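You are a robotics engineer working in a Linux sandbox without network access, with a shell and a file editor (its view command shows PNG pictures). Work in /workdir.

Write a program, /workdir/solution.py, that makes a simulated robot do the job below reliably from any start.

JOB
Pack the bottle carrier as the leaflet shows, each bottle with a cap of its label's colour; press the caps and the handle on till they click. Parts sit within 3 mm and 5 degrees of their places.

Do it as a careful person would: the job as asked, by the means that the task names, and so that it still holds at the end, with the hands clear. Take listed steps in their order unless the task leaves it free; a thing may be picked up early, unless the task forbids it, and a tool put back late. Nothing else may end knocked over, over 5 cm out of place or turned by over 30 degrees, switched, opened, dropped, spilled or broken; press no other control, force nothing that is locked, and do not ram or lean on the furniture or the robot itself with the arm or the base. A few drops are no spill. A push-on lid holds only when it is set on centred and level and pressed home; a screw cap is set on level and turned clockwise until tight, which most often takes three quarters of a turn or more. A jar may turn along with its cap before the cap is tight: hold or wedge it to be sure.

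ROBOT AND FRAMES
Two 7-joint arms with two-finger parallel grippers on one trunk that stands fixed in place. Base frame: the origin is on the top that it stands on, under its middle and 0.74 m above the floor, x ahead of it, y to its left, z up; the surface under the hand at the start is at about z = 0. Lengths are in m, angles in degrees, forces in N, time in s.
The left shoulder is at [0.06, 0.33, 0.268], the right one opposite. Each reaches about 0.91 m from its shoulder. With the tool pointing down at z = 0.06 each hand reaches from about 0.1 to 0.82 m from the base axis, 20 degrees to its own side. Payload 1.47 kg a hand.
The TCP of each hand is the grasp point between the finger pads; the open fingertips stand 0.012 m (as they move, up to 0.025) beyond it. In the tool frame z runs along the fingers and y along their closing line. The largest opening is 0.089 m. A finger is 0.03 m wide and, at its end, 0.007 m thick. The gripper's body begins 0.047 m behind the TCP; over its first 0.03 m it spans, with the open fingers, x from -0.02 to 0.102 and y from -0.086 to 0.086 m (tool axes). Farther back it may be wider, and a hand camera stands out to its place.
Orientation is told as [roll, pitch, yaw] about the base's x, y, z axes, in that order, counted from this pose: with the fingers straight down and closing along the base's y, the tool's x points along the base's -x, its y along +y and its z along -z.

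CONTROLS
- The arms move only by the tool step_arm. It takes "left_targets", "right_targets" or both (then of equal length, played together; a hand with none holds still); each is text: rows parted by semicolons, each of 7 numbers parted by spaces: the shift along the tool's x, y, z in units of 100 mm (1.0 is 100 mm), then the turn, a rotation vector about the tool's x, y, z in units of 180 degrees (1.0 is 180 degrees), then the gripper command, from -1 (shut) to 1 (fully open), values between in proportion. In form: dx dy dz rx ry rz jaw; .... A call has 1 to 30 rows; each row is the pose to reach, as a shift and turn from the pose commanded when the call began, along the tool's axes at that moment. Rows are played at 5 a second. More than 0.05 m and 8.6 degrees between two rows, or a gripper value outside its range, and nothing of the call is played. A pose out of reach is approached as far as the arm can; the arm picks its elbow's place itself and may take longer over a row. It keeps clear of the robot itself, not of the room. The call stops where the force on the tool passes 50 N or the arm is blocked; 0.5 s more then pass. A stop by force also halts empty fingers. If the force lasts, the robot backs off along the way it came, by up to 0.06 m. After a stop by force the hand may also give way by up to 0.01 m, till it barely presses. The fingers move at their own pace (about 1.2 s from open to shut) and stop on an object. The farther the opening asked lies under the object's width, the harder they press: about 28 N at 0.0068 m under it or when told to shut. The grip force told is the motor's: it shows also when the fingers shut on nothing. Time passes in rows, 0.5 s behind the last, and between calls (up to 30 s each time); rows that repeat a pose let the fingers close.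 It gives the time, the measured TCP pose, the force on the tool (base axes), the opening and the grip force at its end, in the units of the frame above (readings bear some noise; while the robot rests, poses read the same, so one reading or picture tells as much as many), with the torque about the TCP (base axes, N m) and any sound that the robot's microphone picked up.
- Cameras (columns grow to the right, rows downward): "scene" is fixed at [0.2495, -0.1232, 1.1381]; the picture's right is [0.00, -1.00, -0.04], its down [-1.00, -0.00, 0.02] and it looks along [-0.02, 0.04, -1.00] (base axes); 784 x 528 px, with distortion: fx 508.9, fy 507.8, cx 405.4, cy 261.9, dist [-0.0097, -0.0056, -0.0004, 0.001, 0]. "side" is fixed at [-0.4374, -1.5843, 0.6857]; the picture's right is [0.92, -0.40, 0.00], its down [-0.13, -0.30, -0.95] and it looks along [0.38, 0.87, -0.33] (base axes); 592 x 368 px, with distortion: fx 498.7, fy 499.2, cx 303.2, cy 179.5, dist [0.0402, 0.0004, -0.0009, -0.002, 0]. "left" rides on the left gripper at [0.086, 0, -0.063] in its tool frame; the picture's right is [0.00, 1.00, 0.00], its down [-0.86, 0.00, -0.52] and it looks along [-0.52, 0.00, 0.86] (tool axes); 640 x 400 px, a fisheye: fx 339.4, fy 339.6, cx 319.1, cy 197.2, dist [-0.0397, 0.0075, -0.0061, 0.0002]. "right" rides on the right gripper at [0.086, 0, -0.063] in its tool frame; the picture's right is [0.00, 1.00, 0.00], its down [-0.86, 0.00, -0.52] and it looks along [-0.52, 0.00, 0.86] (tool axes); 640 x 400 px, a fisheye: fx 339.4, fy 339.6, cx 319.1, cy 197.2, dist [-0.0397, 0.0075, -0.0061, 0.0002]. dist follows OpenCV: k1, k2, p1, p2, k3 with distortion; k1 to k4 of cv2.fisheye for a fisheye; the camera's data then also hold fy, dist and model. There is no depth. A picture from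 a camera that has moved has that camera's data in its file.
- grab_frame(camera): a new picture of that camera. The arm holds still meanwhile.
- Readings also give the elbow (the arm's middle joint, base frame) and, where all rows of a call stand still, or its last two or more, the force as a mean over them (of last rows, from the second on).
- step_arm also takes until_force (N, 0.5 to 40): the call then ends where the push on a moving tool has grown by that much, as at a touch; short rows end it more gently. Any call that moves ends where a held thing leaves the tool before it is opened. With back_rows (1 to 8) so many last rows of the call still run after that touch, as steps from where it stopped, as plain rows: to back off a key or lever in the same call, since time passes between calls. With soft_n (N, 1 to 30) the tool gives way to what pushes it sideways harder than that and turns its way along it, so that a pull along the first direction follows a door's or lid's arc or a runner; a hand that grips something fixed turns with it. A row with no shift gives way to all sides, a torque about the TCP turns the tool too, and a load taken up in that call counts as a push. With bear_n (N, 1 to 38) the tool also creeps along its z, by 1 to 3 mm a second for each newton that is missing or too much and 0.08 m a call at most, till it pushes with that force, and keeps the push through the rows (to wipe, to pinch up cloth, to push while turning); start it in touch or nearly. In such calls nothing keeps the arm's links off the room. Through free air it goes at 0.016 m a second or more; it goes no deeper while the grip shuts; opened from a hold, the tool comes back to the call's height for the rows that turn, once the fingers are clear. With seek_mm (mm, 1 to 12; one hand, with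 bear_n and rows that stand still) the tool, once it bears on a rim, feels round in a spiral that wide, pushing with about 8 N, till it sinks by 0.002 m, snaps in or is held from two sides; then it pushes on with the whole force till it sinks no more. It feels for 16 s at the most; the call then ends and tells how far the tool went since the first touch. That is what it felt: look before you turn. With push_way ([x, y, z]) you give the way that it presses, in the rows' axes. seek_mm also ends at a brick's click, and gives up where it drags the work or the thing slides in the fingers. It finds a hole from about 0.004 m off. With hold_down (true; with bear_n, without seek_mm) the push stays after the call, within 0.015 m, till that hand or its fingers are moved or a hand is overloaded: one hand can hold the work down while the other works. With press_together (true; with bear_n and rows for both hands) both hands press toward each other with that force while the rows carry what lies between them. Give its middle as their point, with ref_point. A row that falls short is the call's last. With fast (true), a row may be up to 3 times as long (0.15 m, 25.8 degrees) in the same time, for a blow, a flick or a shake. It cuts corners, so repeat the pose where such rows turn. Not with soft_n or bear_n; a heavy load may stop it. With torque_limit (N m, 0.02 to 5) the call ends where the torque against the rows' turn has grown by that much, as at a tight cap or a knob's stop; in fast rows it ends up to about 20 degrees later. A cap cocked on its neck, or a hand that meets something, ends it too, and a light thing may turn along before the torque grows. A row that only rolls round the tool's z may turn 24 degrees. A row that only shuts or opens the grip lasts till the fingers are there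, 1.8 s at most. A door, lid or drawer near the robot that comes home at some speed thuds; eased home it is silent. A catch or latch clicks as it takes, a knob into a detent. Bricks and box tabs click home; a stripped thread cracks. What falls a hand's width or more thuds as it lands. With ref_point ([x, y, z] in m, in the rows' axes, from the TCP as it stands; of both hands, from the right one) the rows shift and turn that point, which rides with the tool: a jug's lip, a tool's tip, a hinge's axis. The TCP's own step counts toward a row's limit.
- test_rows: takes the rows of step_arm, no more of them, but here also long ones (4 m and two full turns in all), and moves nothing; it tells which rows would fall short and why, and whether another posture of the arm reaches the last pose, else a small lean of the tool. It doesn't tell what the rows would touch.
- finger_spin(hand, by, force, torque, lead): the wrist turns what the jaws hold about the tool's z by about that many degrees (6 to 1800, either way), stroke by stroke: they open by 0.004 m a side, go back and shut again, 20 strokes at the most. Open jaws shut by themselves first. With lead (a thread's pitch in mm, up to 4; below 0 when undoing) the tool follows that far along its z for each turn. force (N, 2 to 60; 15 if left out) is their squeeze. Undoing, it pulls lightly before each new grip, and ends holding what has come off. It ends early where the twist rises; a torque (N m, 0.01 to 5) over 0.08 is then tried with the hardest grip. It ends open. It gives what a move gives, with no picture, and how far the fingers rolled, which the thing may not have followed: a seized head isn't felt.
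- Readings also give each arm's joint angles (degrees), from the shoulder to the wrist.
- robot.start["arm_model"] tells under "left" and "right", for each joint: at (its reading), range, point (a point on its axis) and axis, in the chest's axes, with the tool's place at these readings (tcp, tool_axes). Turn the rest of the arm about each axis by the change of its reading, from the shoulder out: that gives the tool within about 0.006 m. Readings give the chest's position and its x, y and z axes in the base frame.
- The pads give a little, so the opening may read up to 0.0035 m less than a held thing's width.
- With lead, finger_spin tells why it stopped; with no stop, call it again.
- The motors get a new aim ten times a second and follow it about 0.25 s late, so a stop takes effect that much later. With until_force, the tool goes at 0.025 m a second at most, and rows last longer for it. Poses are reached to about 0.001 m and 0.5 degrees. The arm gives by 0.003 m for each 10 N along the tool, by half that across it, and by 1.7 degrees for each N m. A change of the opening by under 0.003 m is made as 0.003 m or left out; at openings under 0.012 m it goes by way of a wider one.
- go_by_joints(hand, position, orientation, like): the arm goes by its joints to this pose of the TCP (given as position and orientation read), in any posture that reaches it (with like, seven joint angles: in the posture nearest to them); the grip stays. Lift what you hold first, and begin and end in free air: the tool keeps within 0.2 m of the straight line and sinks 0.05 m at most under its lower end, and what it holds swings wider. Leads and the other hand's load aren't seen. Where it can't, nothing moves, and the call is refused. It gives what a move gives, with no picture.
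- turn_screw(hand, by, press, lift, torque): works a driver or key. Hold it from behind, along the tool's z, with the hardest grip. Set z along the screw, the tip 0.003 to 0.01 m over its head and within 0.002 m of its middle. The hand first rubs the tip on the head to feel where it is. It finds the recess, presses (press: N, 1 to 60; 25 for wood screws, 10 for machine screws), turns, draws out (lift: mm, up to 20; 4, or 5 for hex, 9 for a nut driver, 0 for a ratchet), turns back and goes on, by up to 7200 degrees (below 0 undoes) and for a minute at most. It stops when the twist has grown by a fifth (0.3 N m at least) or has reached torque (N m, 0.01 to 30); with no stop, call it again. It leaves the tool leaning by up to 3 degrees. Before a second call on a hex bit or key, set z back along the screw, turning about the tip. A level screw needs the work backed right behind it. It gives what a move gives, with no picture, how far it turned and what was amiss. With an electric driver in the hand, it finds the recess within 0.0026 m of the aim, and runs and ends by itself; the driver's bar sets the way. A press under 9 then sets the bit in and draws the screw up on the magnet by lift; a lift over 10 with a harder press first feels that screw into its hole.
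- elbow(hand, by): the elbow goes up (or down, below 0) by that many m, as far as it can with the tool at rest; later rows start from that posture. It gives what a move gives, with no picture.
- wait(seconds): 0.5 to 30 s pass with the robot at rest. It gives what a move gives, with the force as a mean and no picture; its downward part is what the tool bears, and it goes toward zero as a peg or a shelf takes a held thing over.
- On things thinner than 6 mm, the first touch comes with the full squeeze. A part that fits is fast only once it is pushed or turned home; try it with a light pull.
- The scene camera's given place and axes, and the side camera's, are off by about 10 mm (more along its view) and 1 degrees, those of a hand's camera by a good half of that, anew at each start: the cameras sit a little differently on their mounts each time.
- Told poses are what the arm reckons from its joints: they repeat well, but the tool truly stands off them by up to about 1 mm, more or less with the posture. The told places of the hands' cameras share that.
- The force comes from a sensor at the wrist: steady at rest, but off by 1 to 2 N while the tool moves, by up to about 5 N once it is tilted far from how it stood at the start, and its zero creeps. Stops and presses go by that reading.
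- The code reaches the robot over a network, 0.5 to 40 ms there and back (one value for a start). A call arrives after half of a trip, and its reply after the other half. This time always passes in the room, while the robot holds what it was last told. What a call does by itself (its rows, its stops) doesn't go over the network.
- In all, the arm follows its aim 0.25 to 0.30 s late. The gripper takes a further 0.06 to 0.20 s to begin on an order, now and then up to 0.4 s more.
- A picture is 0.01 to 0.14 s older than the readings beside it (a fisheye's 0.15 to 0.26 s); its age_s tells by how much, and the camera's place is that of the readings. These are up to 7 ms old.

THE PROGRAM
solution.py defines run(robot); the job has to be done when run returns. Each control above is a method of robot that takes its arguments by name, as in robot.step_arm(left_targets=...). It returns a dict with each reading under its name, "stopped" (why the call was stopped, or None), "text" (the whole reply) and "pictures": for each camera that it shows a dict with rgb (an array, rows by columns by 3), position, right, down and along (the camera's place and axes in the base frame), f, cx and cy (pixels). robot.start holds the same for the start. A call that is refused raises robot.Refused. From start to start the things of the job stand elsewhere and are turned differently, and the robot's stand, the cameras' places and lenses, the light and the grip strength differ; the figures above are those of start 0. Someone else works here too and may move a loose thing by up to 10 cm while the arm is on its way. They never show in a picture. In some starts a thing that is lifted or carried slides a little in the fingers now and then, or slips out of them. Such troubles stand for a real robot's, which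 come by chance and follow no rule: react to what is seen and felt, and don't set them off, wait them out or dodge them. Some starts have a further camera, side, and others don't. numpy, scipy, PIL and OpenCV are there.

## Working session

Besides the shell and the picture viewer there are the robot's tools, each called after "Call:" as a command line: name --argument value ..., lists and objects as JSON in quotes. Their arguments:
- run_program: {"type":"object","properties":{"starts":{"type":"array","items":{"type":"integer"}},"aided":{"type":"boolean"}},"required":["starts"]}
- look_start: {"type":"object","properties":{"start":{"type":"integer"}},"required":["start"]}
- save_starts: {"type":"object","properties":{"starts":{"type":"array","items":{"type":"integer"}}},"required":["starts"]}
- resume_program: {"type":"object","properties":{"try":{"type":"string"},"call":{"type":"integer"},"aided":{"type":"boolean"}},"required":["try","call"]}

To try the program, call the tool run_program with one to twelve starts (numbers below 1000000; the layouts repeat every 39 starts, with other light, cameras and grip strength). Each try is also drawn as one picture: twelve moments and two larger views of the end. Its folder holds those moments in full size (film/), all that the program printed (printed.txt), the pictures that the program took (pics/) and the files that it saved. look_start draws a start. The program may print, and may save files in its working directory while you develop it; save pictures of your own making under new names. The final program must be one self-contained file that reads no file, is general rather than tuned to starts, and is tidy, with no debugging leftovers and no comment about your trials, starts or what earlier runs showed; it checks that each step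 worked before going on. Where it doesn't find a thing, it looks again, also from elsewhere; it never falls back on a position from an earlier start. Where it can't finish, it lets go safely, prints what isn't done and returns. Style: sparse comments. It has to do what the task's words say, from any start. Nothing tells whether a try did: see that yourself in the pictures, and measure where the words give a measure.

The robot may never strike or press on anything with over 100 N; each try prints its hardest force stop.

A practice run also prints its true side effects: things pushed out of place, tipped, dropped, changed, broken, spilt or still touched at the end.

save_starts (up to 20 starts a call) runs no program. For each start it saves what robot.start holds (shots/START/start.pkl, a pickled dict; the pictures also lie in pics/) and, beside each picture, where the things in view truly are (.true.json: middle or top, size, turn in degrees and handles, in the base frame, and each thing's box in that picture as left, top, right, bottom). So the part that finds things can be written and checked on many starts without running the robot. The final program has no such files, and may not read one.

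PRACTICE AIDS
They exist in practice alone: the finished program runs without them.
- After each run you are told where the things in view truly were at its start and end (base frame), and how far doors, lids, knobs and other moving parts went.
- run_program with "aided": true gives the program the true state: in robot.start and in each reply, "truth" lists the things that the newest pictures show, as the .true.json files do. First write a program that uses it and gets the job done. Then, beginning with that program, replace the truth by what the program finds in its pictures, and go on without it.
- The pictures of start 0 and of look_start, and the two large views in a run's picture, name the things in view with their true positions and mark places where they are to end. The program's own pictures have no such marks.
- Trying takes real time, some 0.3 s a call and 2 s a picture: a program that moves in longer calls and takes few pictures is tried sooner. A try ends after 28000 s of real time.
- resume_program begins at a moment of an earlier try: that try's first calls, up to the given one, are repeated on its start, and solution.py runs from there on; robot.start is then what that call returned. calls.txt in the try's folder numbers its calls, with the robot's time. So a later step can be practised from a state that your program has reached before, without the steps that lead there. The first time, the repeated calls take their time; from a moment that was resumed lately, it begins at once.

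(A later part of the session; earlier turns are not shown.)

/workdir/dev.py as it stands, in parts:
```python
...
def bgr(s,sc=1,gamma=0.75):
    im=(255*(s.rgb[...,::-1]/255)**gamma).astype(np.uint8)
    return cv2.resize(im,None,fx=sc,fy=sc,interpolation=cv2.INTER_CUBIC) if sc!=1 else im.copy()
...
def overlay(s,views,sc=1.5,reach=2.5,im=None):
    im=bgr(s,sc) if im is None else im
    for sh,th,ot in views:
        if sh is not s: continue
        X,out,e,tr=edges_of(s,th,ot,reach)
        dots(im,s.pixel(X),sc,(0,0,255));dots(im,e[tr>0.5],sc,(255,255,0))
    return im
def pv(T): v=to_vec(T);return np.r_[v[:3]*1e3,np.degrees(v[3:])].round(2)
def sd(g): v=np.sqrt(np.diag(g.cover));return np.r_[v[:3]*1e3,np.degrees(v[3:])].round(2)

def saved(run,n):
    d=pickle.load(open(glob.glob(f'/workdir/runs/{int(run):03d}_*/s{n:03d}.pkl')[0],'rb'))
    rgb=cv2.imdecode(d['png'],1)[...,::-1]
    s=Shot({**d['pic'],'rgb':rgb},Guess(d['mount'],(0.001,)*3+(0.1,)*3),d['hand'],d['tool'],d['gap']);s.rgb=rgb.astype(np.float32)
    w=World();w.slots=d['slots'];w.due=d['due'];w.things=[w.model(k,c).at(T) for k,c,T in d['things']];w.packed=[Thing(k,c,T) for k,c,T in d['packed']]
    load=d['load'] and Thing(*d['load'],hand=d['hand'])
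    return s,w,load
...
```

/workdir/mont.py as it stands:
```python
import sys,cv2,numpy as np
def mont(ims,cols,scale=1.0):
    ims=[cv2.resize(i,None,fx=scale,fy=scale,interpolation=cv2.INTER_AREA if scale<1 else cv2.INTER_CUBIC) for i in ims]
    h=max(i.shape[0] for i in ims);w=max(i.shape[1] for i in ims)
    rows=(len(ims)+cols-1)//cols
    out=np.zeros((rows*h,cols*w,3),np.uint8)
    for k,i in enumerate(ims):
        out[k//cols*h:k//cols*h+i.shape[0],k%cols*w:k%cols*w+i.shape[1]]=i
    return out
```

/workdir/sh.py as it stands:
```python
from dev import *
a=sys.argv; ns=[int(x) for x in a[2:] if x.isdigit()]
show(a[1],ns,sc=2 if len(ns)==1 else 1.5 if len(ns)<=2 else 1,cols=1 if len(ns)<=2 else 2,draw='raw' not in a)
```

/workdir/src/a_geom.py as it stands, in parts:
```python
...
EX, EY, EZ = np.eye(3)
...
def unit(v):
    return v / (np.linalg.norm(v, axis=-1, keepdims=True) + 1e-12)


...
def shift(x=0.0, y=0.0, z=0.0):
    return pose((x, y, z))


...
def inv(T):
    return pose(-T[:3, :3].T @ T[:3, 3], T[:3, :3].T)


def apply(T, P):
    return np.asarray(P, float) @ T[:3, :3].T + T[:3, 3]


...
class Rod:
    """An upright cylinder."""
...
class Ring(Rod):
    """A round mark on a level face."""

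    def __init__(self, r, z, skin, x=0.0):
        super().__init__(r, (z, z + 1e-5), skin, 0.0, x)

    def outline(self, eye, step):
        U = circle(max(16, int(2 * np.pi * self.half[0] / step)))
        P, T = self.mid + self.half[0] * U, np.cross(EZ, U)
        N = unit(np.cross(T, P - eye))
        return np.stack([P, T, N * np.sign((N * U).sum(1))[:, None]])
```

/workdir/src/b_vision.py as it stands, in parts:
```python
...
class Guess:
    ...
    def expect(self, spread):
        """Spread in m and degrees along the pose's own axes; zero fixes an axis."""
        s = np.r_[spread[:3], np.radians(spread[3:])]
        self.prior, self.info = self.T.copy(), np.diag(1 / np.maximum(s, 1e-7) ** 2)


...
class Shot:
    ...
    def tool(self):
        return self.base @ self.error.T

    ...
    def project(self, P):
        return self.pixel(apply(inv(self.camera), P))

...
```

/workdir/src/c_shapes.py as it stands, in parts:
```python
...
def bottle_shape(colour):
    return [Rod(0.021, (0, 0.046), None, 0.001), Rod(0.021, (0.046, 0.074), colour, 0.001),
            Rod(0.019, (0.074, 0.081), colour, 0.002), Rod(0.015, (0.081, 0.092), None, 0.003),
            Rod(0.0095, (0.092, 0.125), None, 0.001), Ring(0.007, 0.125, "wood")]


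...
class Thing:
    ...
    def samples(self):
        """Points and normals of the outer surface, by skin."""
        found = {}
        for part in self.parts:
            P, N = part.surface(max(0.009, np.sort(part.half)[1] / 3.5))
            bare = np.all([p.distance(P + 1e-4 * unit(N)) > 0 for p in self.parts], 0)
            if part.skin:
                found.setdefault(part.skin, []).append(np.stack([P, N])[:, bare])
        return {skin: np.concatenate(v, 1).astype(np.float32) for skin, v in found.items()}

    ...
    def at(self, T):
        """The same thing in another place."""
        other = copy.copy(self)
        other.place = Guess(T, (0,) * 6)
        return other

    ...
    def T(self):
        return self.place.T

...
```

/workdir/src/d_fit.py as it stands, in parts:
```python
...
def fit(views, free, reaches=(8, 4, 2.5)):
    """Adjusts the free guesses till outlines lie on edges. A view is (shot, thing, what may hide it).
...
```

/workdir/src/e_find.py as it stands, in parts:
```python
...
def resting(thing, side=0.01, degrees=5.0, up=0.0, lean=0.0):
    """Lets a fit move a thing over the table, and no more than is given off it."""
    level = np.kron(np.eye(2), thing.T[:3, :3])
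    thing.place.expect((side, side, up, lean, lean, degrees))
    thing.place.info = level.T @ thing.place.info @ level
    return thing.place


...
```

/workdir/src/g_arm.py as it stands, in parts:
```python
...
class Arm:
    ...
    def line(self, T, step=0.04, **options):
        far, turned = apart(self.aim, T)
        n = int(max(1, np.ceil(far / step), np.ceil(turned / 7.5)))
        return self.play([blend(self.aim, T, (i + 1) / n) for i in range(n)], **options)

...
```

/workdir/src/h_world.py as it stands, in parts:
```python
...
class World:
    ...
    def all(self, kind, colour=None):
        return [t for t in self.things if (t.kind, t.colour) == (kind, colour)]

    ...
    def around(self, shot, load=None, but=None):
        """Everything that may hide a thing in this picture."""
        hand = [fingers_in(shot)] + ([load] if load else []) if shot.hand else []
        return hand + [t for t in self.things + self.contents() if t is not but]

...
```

```bash
cd /workdir; grep -v "test_rows\|grip\|pack " runs/019_start13/printed.txt | head -110 | cut -c1-170; python sh.py 19 57 61 63 65
```

```text
[4 t2 p2] see left +lea(535,-10) +car(278,-113) +rac(415,-270) +gbot(366,120) +gbot(402,31) +bbot(237,382) +rcap(240,-280) +rcap(271,239) +han(437,277)
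[9 t8 p5] see None +rbot(282,224) +rbot(286,150) +bbot(185,320) +gcap(213,29) +gcap(244,96) +bcap(173,-187) +bcap(277,384)
[14 t25 p5]    elbow right 0.06989112879985149 [-0.0769, -0.3911, 0.5251]
[23 t33 p7] see left ~rbot(268,151)18 ~gcap(198,27)15 ~gcap(227,94)17 ~bcap(160,-189)13
[38 t48 p10] calibrate left [ 0.13 -4.75 -0.74 -0.01  0.4  -0.32] [ 279.26 -111.1     0.      0.      0.     83.2 ]
[42 t54 p11] see left -bcap(277,384) ~bbot(164,319)21
[46 t57 p12] see left ~rcap(236,207)47 ~rbot(262,224)20
[54 t71 p13]    elbow right 0.028458916631655007 [0.0208, -0.442, 0.5409]
[56 t72 p14] see right +bcap(215,-443)
[59 t75 p14]    elbow right 0.015760176808303772 [0.038, -0.436, 0.5449]
[64 t81 p15]    elbow right 0.03377040589929259 [0.019, -0.4438, 0.5401]
[66 t82 p16] calibrate right [ 3.75 -2.63  0.09  0.61 -0.05  0.15] [ 279.4  -111.43    0.      0.      0.     83.24]
[70 t87 p17] see right -rcap(236,207)
[70 t87 p17] prepare None lea(535,-10) car(280,-111) rac(416,-265) gbot(364,122) gbot(401,33) bbot(235,382) rcap(244,-278) han(437,277) rbot(259,225) rbot(266,151) bbot(1
[72 t94 p17]    elbow right 0.07119112879985146 [-0.076, -0.3909, 0.5252]
[77 t104 p18] go_over ===== long divider left lon(456,-261) [  0.74 -57.25   0.08 -25.31  30.  ]
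[81 t114 p19] measure long divider [-0.4  -0.34  0.03  0.   -0.   -0.09]
[87 t121 p20] check_load 0.77 [-61.69  -0.11  45.06   0.3  -29.52   0.08] 0.0053
[91 t123 p21] check_load 0.0 [-61.69  -0.11  45.06   0.3  -29.52   0.08] 0.0053
[91 t123 p21] see left +rcap(88,-191)
[95 t131 p22] measure carrier [-1.08 -0.5   0.34  0.02 -0.    0.34]
[95 t131 p22] go_to_seat [  0.52 -65.45   0.15 -31.55  29.52]
[99 t134 p22]    near 0.0 at [-0.57  0.5  60.67] rot [-0.07  2.52  0.16] F [-0.11  0.09 -0.  ] M [-0.02 -0.01 -0.01]
[101 t136 p22]    far 0.0 at [ 0.45 -0.53 61.34] rot [-0.16  2.52  0.11] F [ 0.26  0.33 -0.3 ] M [-0.    0.02 -0.02]
[104 t139 p22]    down 0.0 at [ 0.15 -0.12 31.76] rot [-0.06  0.02  0.06] F [ 0.29  0.13 -0.3 ] M [-0.01  0.01 -0.01]
[112 t155 p22]    height 2.6
[117 t168 p23] go_over ===== short divider right sho(375,-272) [  0.32  15.87   0.08  81.42 -20.  ]
[121 t177 p24] measure short divider [-1.67 -0.04 -0.21  0.02 -0.   -0.05]
[127 t184 p25] check_load 0.76 [-3.62  0.07 78.29  0.05 19.49 -0.04] 0.0047
[132 t189 p26] check_load 0.56 [-3.8  -0.2  78.51  0.28 20.06 -0.08] 0.0047
[136 t197 p27] measure carrier [ 0.27 -0.35 -0.04  0.01 -0.01  0.03]
[136 t197 p27] go_to_seat [  0.35  43.44   0.15 -50.15 -20.06]
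[138 t198 p27]    near 0.0 at [-1.28  0.13 60.47] rot [0.02 3.64 0.08] F [-0.74  0.32 -0.4 ] M [ 0.03 -0.01 -0.02]
[140 t200 p27]    far 0.0 at [ 0.78 -0.3  60.95] rot [0.02 3.54 0.08] F [ 1.45 -0.33  0.2 ] M [ 0.06 -0.05 -0.02]
[142 t202 p27]    far 0.8 at [ 0.48  0.39 61.05] rot [ 0.03  3.54 -0.42] F [-0.32  0.16 -0.5 ] M [-0.01 -0.03 -0.  ]
[145 t205 p27]    down 0.0 at [-0.61 -0.15 36.27] rot [-0.08  0.14 -0.39] F [ 0.24 -0.37 -1.5 ] M [-0.02  0.02  0.01]
[148 t208 p27]    down 0.7 at [ 0.8   0.14 35.12] rot [ 0.01  0.04 -0.42] F [-0.01  0.1  -1.7 ] M [ 0.   -0.01 -0.01]
[151 t211 p27]    down 0.0 at [-0.63  0.99 35.47] rot [ 0.01  0.14 -0.42] F [ 0.23 -0.27 -1.6 ] M [ 0.02  0.04 -0.02]
[154 t214 p27]    down -0.7 at [-0.87 -0.01 33.48] rot [ 0.01  0.34 -0.42] F [ 0.4   0.05 -0.4 ] M [ 0.03  0.03 -0.02]
[157 t217 p27]    down -0.0 at [-0.33 -0.58 30.79] rot [ 0.11  0.54 -0.46] F [ 0.08  0.21 -0.4 ] M [-0.02  0.01  0.  ]
[160 t219 p27]    down 1.4 at [ 1.35 -0.2  30.42] rot [ 0.01  0.04 -0.42] F [ 0.47  0.26 -1.8 ] M [-0.    0.02  0.  ]
[163 t222 p27]    down 1.0 at [ 0.45  1.41 30.32] rot [ 0.01  0.04 -0.42] F [ 0.46  0.36 -1.6 ] M [ 0.02  0.04 -0.02]
[166 t226 p27]    down 0.0 at [-1.03  1.38  5.78] rot [ 0.01  0.34 -0.42] F [0.56 0.37 1.2 ] M [0.03 0.2  0.01]
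[174 t242 p27]    height 3.1
[177 t247 p27]    elbow right 0.07075891698386372 [0.0861, -0.375, 0.5613]
[179 t248 p28] go_over ===== short divider right sho(414,-267) [  0.36  15.05   0.08  81.97 -20.  ]
[183 t257 p29] measure short divider [-1.38  0.04 -0.11  0.02 -0.    0.22]
[189 t264 p30] check_load 0.66 [-3.43  0.24 76.48 -0.39 21.14 -0.01] 0.0047
[193 t268 p31] check_load 0.45 [-4.01  0.06 76.54 -0.26 20.29  0.03] 0.0047
[197 t276 p32] measure carrier [ 0.44 -0.33 -0.03 -0.01 -0.   -0.13]
[197 t276 p32] go_to_seat [  0.31  38.01   0.15 -44.71 -20.29]
[201 t279 p32]    near 0.0 at [-1.49  0.38 60.38] rot [-0.17  3.7   0.31] F [0.15 0.42 0.2 ] M [-0.06  0.    0.02]
[203 t281 p32]    far 0.0 at [ 0.21 -0.7  61.2 ] rot [-0.08  3.7   0.27] F [ 0.32 -0.16 -0.7 ] M [-0.01 -0.06 -0.  ]
[205 t282 p32]    far 0.8 at [ 0.28 -0.07 60.9 ] rot [-0.16  3.7  -0.09] F [-0.38  0.66  0.1 ] M [-0.12  0.01  0.08]
[208 t288 p32]    down 0.0 at [-0.62  0.    5.05] rot [-0.16  0.2  -0.2 ] F [-0.15  0.39 -0.3 ] M [-0.07  0.    0.03]
[216 t303 p32]    height 3.1
[220 t306 p33] go_over ===== green bottle right gbot(401,33) [ 0.5  46.75  0.13 -1.81 -0.  ]
[224 t316 p34] measure green bottle [-0.1  -0.21  0.03  0.    0.   -0.  ]
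[230 t322 p35] check_load 0.56 [  0.66   0.09 128.95   0.08  -0.14   0.  ] 0.0187
[233 t326 p35]    elbow right 0.042620159393872314 [0.0479, -0.4309, 0.5481]
[235 t326 p36] check_load 0.61 [  0.2    0.04 128.39   0.06  -1.04  -0.  ] 0.0187
[239 t334 p37] measure carrier [ 0.49 -0.11 -0.37  0.01  0.01  0.12]
[239 t334 p37] go_to_seat [ 0.33 53.49  0.21 -0.73  1.04]
[242 t341 p37]    push 0.0 at [-0.83  0.07  1.39] rot [0.26 0.15 0.02] F [-0.18 -0.26 -0.6 ] M [ 0.03 -0.03 -0.01]
[248 t347 p38] go_over ===== green bottle right gbot(365,121) [ 0.54 55.97  0.13  3.98 -0.  ]
[252 t356 p39] measure green bottle [-0.4  -0.42 -0.04  0.   -0.   -0.  ]
[258 t362 p40] check_load 0.6 [  1.82  -0.   129.83  -0.07   0.39   0.  ] 0.0187
[262 t366 p41] check_load 0.69 [  2.19   0.1  128.88  -0.08   0.33   0.  ] 0.0187
[266 t373 p42] measure carrier [ 0.12 -0.13 -0.18  0.01  0.01 -0.13]
[266 t373 p42] go_to_seat [ 0.36 46.55  0.21 51.46 -0.33]
[269 t380 p42]    push 0.0 at [-0.38  0.23  1.48] rot [-0.07 -0.12  0.02] F [-0.17 -0.48  0.3 ] M [ 0.09 -0.02 -0.  ]
[275 t386 p43] go_over ===== red bottle right rbot(267,151) [ 0.52 66.76  0.13 -6.7   0.  ]
[279 t395 p44] measure red bottle [-0.64  0.13  0.1  -0.   -0.   -0.  ]
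[285 t401 p45] check_load 0.62 [  2.3    0.03 128.66  -0.02   0.21  -0.  ] 0.0187
[288 t405 p45]    elbow right 0.02493691779922702 [0.021, -0.463, 0.531]
[290 t406 p46] check_load 0.46 [  2.68  -0.06 130.8    0.01  -0.13   0.  ] 0.0187
[294 t413 p47] measure carrier [ 0.15 -0.26 -0.03  0.   -0.02  0.15]
[294 t413 p47] go_to_seat [ 0.29 48.25  0.21 49.7   0.13]
[297 t420 p47]    push 0.0 at [0.12 0.71 4.46] rot [ 0.21 -0.29  0.2 ] F [ 0.89 -0.13  0.4 ] M [-0.03 -0.1  -0.  ]
[303 t427 p48] go_over ===== red bottle right rbot(261,224) [ 0.59 70.01  0.13  5.03  0.  ]
[307 t436 p49] measure red bottle [-0.81 -0.38  0.23 -0.   -0.   -0.  ]
[313 t442 p50] check_load 0.49 [  2.6   -0.07 132.42   0.04  -0.47  -0.  ] 0.0187
[316 t446 p50]    elbow right 0.022013038764981174 [0.02, -0.4339, 0.5441]
[318 t447 p51] check_load 0.7 [  3.06  -0.07 133.19   0.03  -0.17  -0.  ] 0.0187
[322 t455 p52] measure carrier [ 0.5   0.12 -0.45 -0.06  0.    0.06]
[322 t455 p52] go_to_seat [ 0.32 41.04  0.21 86.75  0.17]
[325 t461 p52]    push 0.0 at [-0.37  0.44  3.4 ] rot [-0.11 -0.08  0.05] F [-0.18 -0.24 -0.5 ] M [-0.07 -0.11  0.  ]
[329 t472 p52]    elbow right 0.0707911287998515 [-0.068, -0.3831, 0.5312]
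[333 t476 p53] go_over ===== blue bottle left bbot(236,383) [ 0.18 16.63  0.13 -1.64 -0.  ]
[337 t485 p54] measure blue bottle [-1.23 -0.11  0.51  0.   -0.01 -0.  ]
[343 t492 p55] check_load 0.53 [ -0.27  -0.17 129.83  -0.09  -0.24  -0.  ] 0.0187
[347 t498 p56] check_load 0.52 [ -0.45  -0.06 129.23  -0.03  -0.55   0.  ] 0.0187
[351 t506 p57] measure carrier [-0.14 -0.19  0.36 -0.01 -0.    0.02]
[351 t506 p57] go_to_seat [  0.52 -68.87   0.21   1.96   0.55]
[354 t513 p57]    push 0.0 at [0.57 1.21 1.31] rot [ 0.28  0.05 -0.11] F [-0.34 -0.29  0.2 ] M [ 0.03 -0.    0.01]
[360 t524 p58] go_over ===== blue bottle left bbot(164,319) [  0.11  -5.62   0.13   5.61 -20.  ]
[364 t534 p59] measure blue bottle [-0.71  0.06 -0.   -0.   -0.    0.  ]
[370 t542 p60] check_load 0.39 [ 37.62   0.01 122.9   -0.04  19.71   0.01] 0.0187
[374 t547 p61] check_load 0.41 [ 37.41  -0.07 122.53  -0.1   19.63   0.02] 0.0187
[377 t556 p62] see None +car(294,-114)
[382 t566 p63] check_load 0.43 [ 36.87  -0.01 122.3   -0.07  19.7    0.01] 0.0187
[385 t574 p64] see None +car(294,-114)
[390 t583 p65] check_load 0.42 [ 37.03  -0.05 121.18  -0.05  20.12   0.01] 0.0187
[393 t591 p66] see None +car(294,-114)
[398 t601 p67] check_load 0.32 [ 37.38  -0.07 121.41  -0.04  19.87   0.01] 0.0187
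blue bottle: the carrier was not found where it was looked for
[400 t602 p68] check_load 0.35 [ 37.45  -0.08 121.44  -0.03  19.88   0.  ] 0.0187
[403 t610 p69] see None +car(294,-114)
[408 t620 p70] check_load 0.3 [ 37.14  -0.14 121.63  -0.    20.38  -0.  ] 0.0187
[411 t628 p71] see None +car(294,-114)
```

View /workdir/v/a.png

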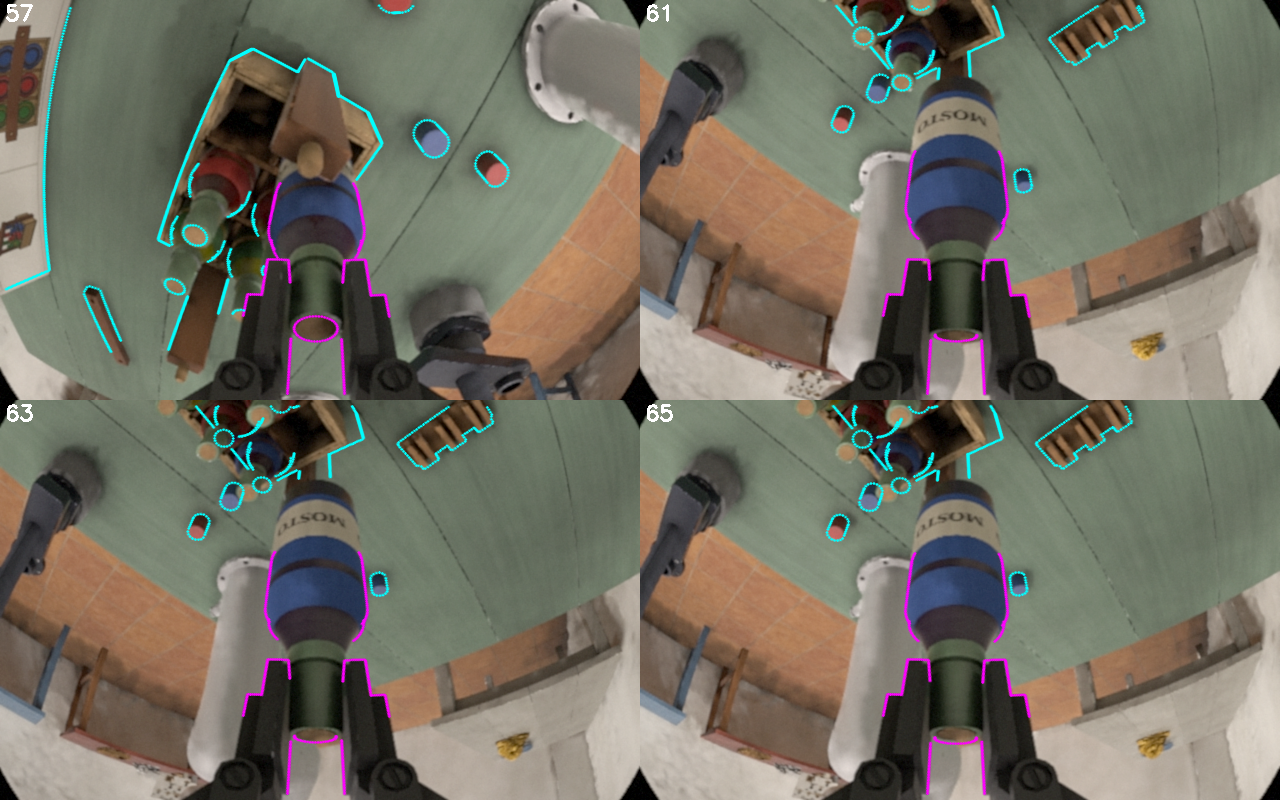

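```bash
cd /workdir; python sh.py 19 70 72 74 76 79 83
```

```text
(no output)
```

View /workdir/v/a.png

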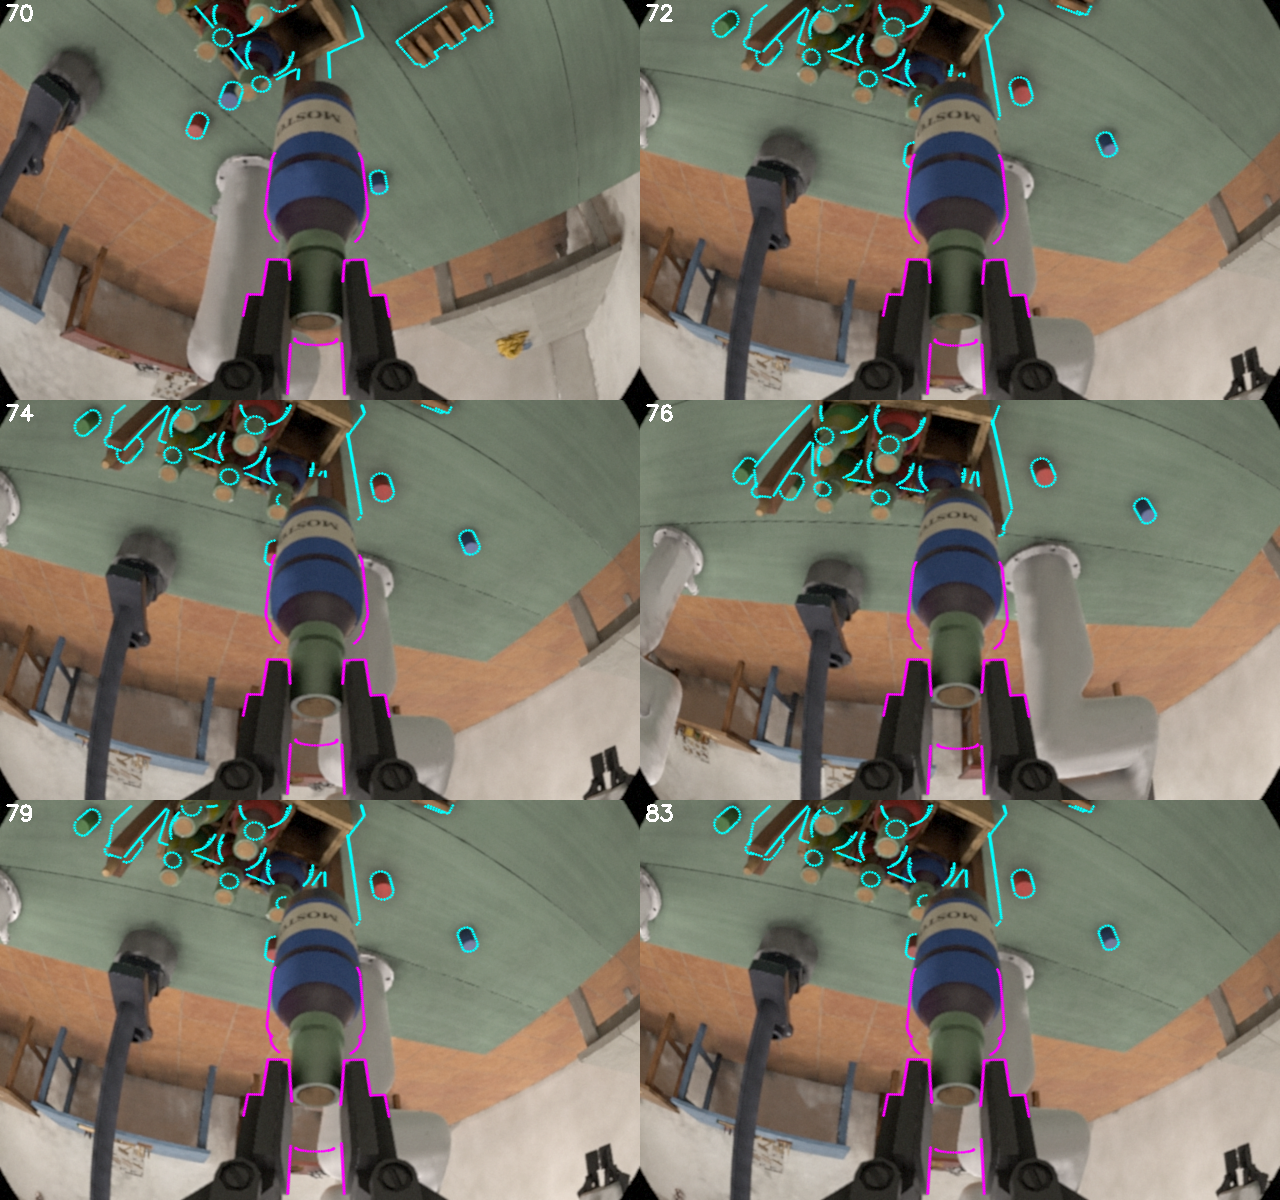

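```bash
cd /workdir; cat > t21.py <<'E'
from dev import *
ims=[]
for n,col,xy in ((34,'green',None),(44,'red',None),(59,'blue',None),(35,'green',1),(45,'red',1),(55,'blue',1),(60,'blue',1)):
    s,w,load=saved(19,n)
    if load: T=s.tool@load.T
    else:
        b=min(w.all('bottle',col),key=lambda t:np.linalg.norm(t.T[:2,3]-s.tool[:2,3])); t=b.at(b.T); fit([(s,t,w.around(s,but=b))],[resting(t,0.003,0)],(10,5,2.5)); T=t.T
    e=inv(T)@s.camera; a0=np.arctan2(e[1,3],e[0,3])
    z=np.arange(0.13,0,-0.0002); a=a0+np.linspace(-1.2,1.2,150)
    r=np.interp(z,[0,0.074,0.081,0.092,0.1,0.13],[0.021,0.021,0.018,0.012,0.0095,0.0095])
    P=np.stack([r[:,None]*np.cos(a),r[:,None]*np.sin(a),z[:,None]+0*a],-1)
    uv=s.project(apply(T,P)).astype(np.float32); im=cv2.remap(bgr(s),uv[...,0],uv[...,1],cv2.INTER_CUBIC)
    for k in range(0,130,10): y=int((0.13-k/1e3)/0.0002); cv2.line(im,(0,y),(25,y),(255,255,255)); cv2.putText(im,str(k),(0,y-2),0,0.4,(255,255,255))
    ims.append(im)
cv2.imwrite('v/a.png',np.hstack(ims))
E
python t21.py
```

```text
(no output)
```

View /workdir/v/a.png

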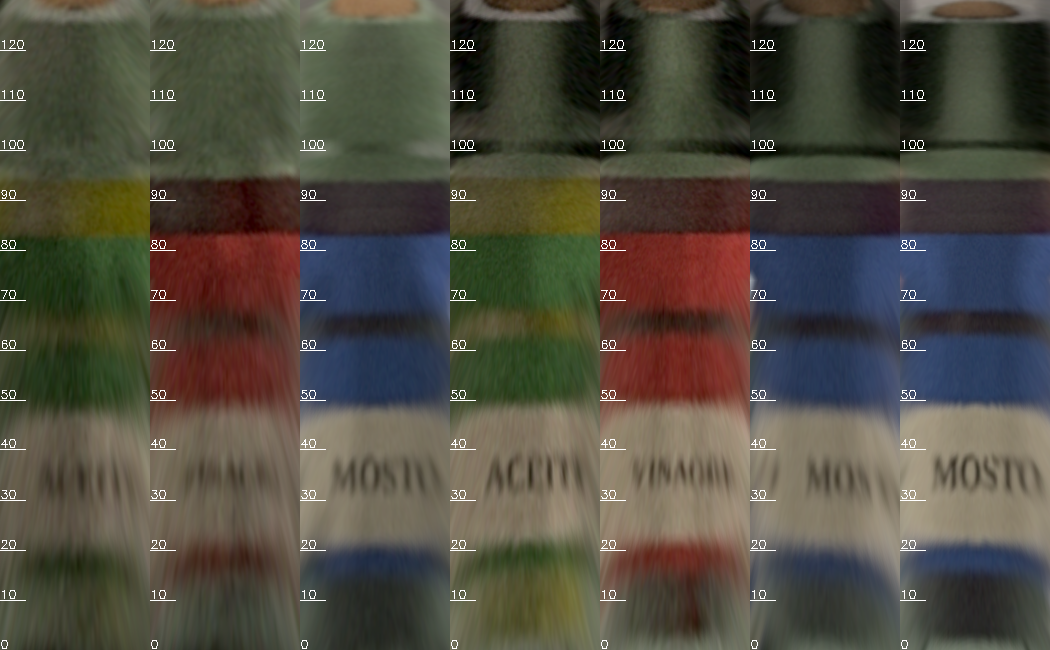

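```bash
cd /workdir; python - <<'E'
def sub(f,a,b,n=1):
    s=open(f).read(); assert s.count(a)>=1,(f,a); open(f,'w').write(s.replace(a,b))
sub('src/a_geom.py','''    """A round mark on a level face."""

    def __init__(self, r, z, skin, x=0.0):
        super().__init__(r, (z, z + 1e-5), skin, 0.0, x)
''','''    """The border of a round mark on a level face; or of a band round a rod, at its top (1) or foot (-1)."""

    def __init__(self, r, z, skin, border=0):
        super().__init__(r, (z, z + 1e-5), skin)
        self.border = border
''')
sub('src/a_geom.py','''        P, T = self.mid + self.half[0] * U, np.cross(EZ, U)
        N = unit(np.cross(T, P - eye))
        return np.stack([P, T, N * np.sign((N * U).sum(1))[:, None]])
''','''        U = U[U @ unit((eye - self.mid) * (1, 1, 0)) > 0.5] if self.border else U
        P, T = self.mid + self.half[0] * U, np.cross(EZ, U)
        N = unit(np.cross(T, P - eye))
        return np.stack([P, T, N * np.sign((N * (self.border * EZ if self.border else U)).sum(1))[:, None]])
''')
sub('src/c_shapes.py','''    return [Rod(0.021, (0, 0.046), None, 0.001), Rod(0.021, (0.046, 0.074), colour, 0.001),
            Rod(0.019, (0.074, 0.081), colour, 0.002), Rod(0.015, (0.081, 0.092), None, 0.003),
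            Rod(0.0095, (0.092, 0.125), None, 0.001), Ring(0.007, 0.125, "wood")]''',
'''    return [Rod(0.021, (0, 0.048), None, 0.001), Rod(0.021, (0.048, 0.074), colour, 0.001),
            Rod(0.019, (0.074, 0.081), colour, 0.002), Rod(0.015, (0.081, 0.092), None, 0.003),
            Ring(0.021, 0.021, colour, 1), Ring(0.021, 0.0485, colour, -1), Ring(0.017, 0.083, colour, 1),
            Rod(0.0095, (0.092, 0.125), None, 0.001), Ring(0.007, 0.125, "wood")]''')
sub('src/c_shapes.py','''            if part.skin:
''','''            if part.skin and not getattr(part, "border", 0):
''')
E
cat > t22.py <<'E'
from dev import *
def refit(s,load,others,T0):
    down=-s.tool[2,:3]; out=[]
    for d in (0,0.004,0.008,0.012,0.016):
        t=load.at(T0); t.place.expect((0.001,0.0004,0.006,0.3,2,0.1)); t.place.T=shift(*d*down)@T0
        r=fit([(s,t,others)],[t.place],(8,4,2.5))[0]; out.append((r[0],r[1],t))
    return out
vs=[]
for n in (35,36,37,40,41,42,45,46,47,50,51,52,55,56,57,60,61,63,65,67,70,72,74,76,79):
    s,w,load=saved(19,n)
    if n in (35,40,45,50,55,60): T0=load.T
    o=refit(s,load,w.around(s),T0); b=max(o,key=lambda x:x[0])
    print(n,np.array([x[0] for x in o]),b[1],pv(inv(T0)@b[2].T),sd(b[2].place))
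    if n in (35,47,52,60,72,79): vs.append(overlay(s,[(s,b[2],w.around(s))],2)[:,400:880])
cv2.imwrite('v/a.png',np.vstack([np.hstack(vs[:3]),np.hstack(vs[3:])]))
E
python t22.py
```

```text
35 [0.57 0.57 0.57 0.56 0.57] 252 [-0.14 -0.07  0.74  0.07  0.26 -0.  ] [0.66 0.21 0.48 0.19 0.74 0.1 ]
36 [0.56 0.56 0.57 0.56 0.57] 251 [-0.15 -0.12  1.36  0.01  0.52 -0.  ] [0.72 0.23 0.5  0.21 0.77 0.1 ]
37 [0.49 0.49 0.5  0.51 0.5 ] 239 [-0.23 -0.16  1.48 -0.01  0.74 -0.  ] [0.71 0.23 0.46 0.2  0.76 0.1 ]
40 [0.59 0.59 0.59 0.59 0.59] 254 [ 0.15 -0.08  0.58 -0.08  0.2  -0.  ] [0.24 0.21 0.49 0.18 0.35 0.1 ]
41 [0.64 0.62 0.62 0.61 0.62] 254 [ 0.52 -0.14  1.72 -0.01  0.35 -0.  ] [0.23 0.2  0.41 0.18 0.3  0.1 ]
42 [0.55 0.55 0.56 0.55 0.55] 240 [-0.35 -0.15  1.29 -0.15  1.14 -0.  ] [0.42 0.21 0.5  0.19 0.52 0.1 ]
45 [0.55 0.56 0.56 0.56 0.55] 254 [-0.04  0.03  1.1  -0.    0.15 -0.  ] [0.34 0.23 0.46 0.2  0.38 0.1 ]
46 [0.59 0.6  0.6  0.59 0.61] 251 [-0.77  0.05 -4.37 -0.12  0.91 -0.  ] [0.25 0.21 0.49 0.17 0.32 0.1 ]
47 [0.48 0.47 0.46 0.47 0.47] 254 [-0.48  0.06 -3.83  0.03  0.82 -0.  ] [0.31 0.23 0.57 0.19 0.38 0.1 ]
50 [0.58 0.57 0.57 0.58 0.56] 249 [ 0.59  0.03 -4.44 -0.14  0.02 -0.  ] [0.31 0.23 0.48 0.19 0.36 0.1 ]
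51 [0.67 0.67 0.67 0.68 0.68] 252 [ 0.42 -0.03 -3.56 -0.1   0.63 -0.  ] [0.24 0.2  0.48 0.16 0.31 0.1 ]
52 [0.59 0.59 0.58 0.58 0.57] 249 [ 0.8   0.1  -3.24 -0.01  0.33 -0.  ] [0.23 0.21 0.54 0.18 0.32 0.1 ]
55 [0.64 0.64 0.63 0.63 0.64] 245 [ 0.17  0.23 -0.16  0.03 -0.16 -0.  ] [0.26 0.21 0.56 0.17 0.31 0.1 ]
56 [0.64 0.64 0.64 0.64 0.67] 245 [ 0.37  0.07  0.87 -0.08  0.09  0.  ] [0.27 0.22 0.48 0.18 0.27 0.1 ]
57 [0.52 0.52 0.53 0.54 0.54] 221 [ 0.02  0.01  0.53 -0.07  0.18  0.  ] [0.39 0.22 0.52 0.18 0.36 0.1 ]
60 [0.57 0.57 0.57 0.39 0.19] 239 [ 0.26  0.03  1.22 -0.04  0.36  0.  ] [0.25 0.22 0.43 0.18 0.29 0.1 ]
61 [0.59 0.59 0.6  0.46 0.21] 240 [ 0.41  0.15  1.32  0.04  0.33 -0.  ] [0.24 0.22 0.44 0.18 0.29 0.1 ]
63 [0.6  0.59 0.6  0.22 0.19] 241 [-1.83  0.09  1.58  0.04  1.75  0.  ] [0.25 0.22 0.46 0.18 0.3  0.1 ]
65 [0.59 0.58 0.58 0.27 0.18] 242 [-2.    0.12  1.2   0.01  1.82  0.  ] [0.25 0.22 0.44 0.18 0.29 0.1 ]
67 [0.55 0.55 0.56 0.54 0.19] 239 [-2.9   0.09 -0.36  0.01  2.49  0.  ] [0.27 0.22 0.47 0.18 0.32 0.1 ]
70 [0.43 0.58 0.59 0.38 0.35] 234 [-3.7   0.12 -2.95 -0.    2.38  0.  ] [0.46 0.22 0.42 0.18 0.45 0.1 ]
72 [0.37 0.51 0.35 0.32 0.33] 231 [-3.68  0.02 -3.57 -0.05  1.77  0.  ] [0.51 0.23 0.53 0.19 0.54 0.1 ]
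74 [0.22 0.12 0.16 0.06 0.11] 216 [-0.86 -0.34 -3.25  0.18 -3.57  0.  ] [0.94 0.28 0.97 0.24 1.01 0.1 ]
76 [0.26 0.27 0.21 0.21 0.1 ] 214 [ -1.14   0.15 -10.78  -0.1   -4.7   -0.  ] [0.92 0.27 0.58 0.22 0.86 0.1 ]
79 [0.22 0.21 0.14 0.18 0.05] 217 [-0.93  0.   -9.65 -0.01 -4.03  0.  ] [0.93 0.27 0.64 0.23 0.88 0.1 ]
```

View /workdir/v/a.png

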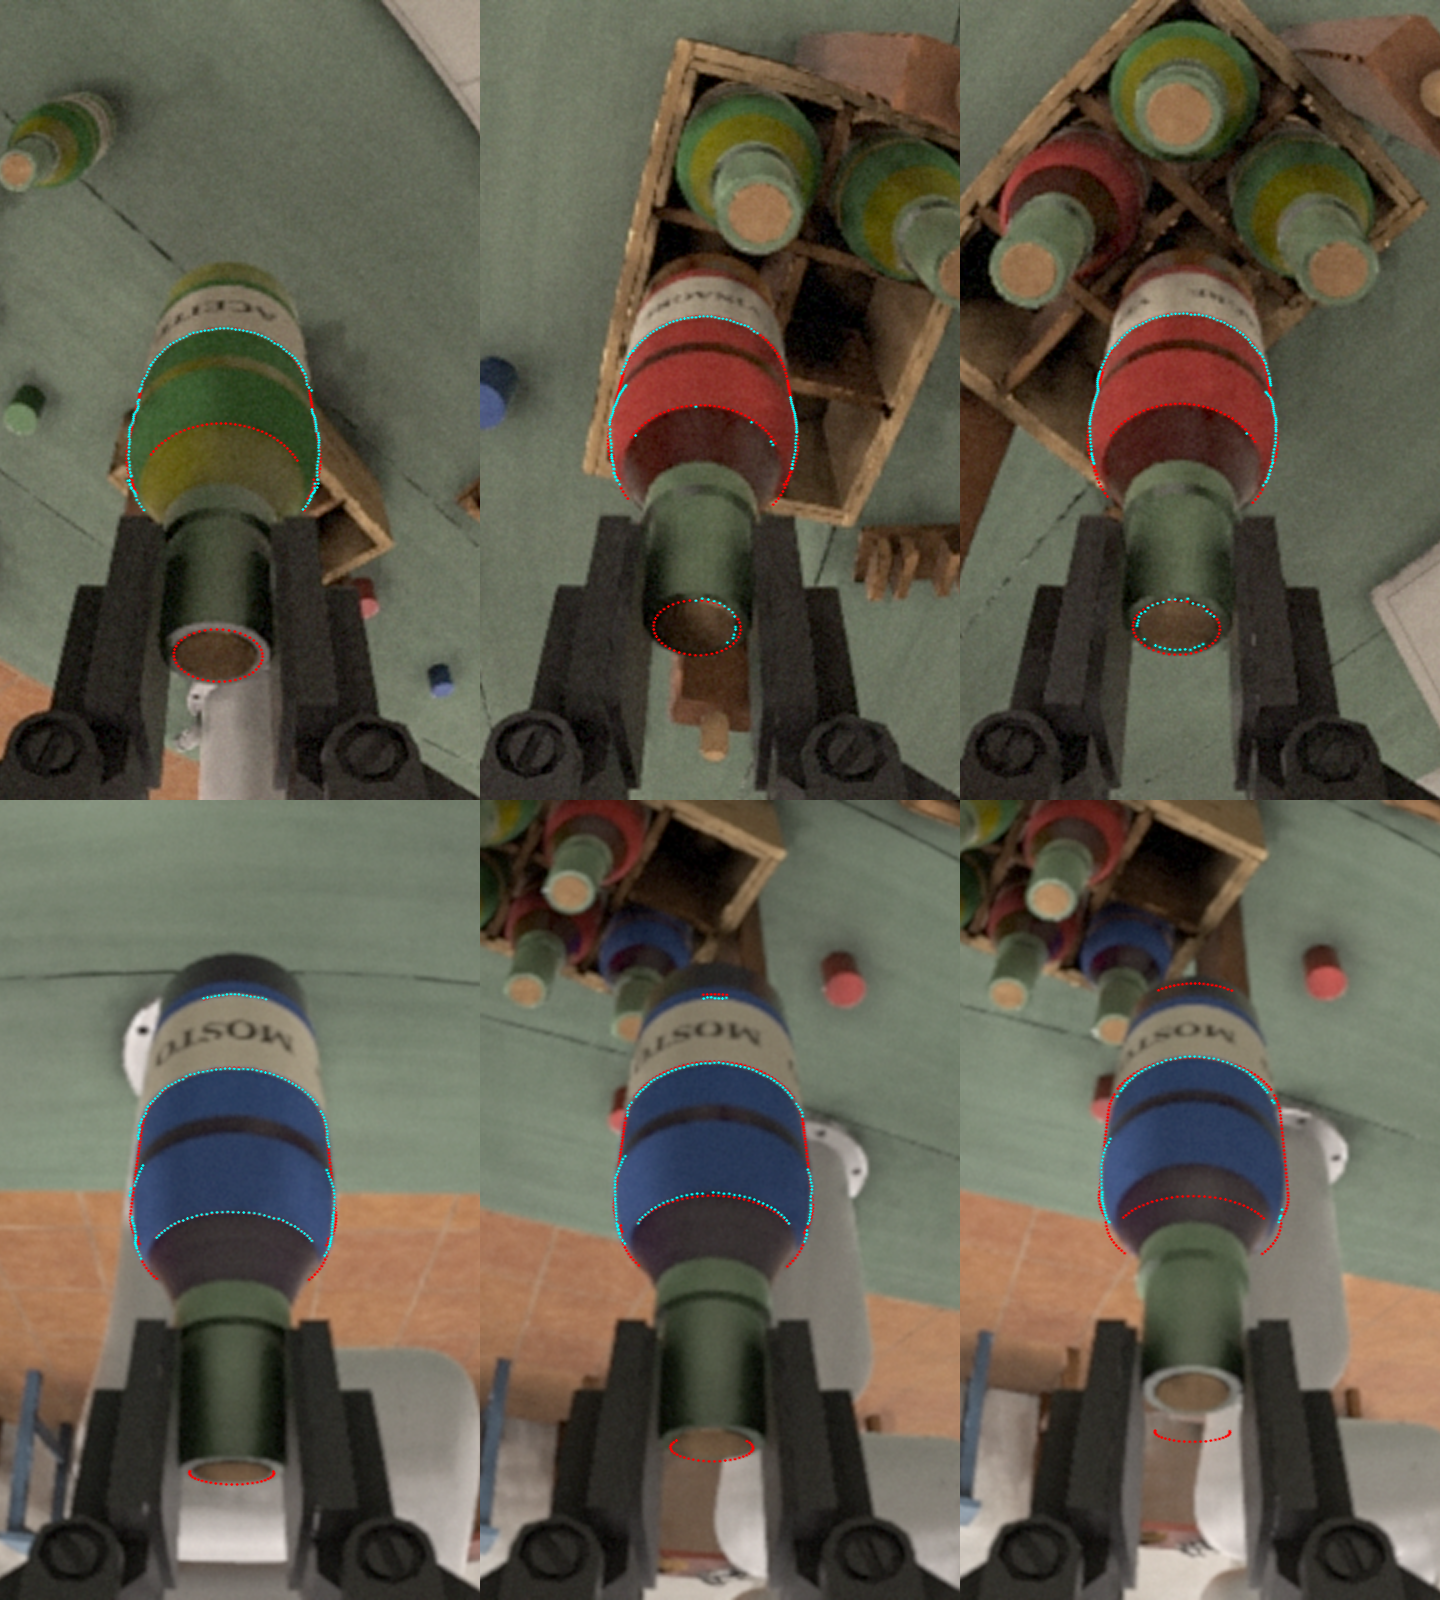

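```bash
cd /workdir; cat > t23.py <<'E'
from dev import *
rows=[]
for run,ns in ((19,(20,21,22,25,26,27,30,31,32)),(18,(20,21,22,29,30,31,31,31,31))):
    rows.append(np.hstack([bgr(saved(run,n)[0],2,0.6)[200:800,545:705] for n in ns]))
cv2.imwrite('v/a.png',np.vstack(rows))
E
python t23.py
```

```text
(no output)
```

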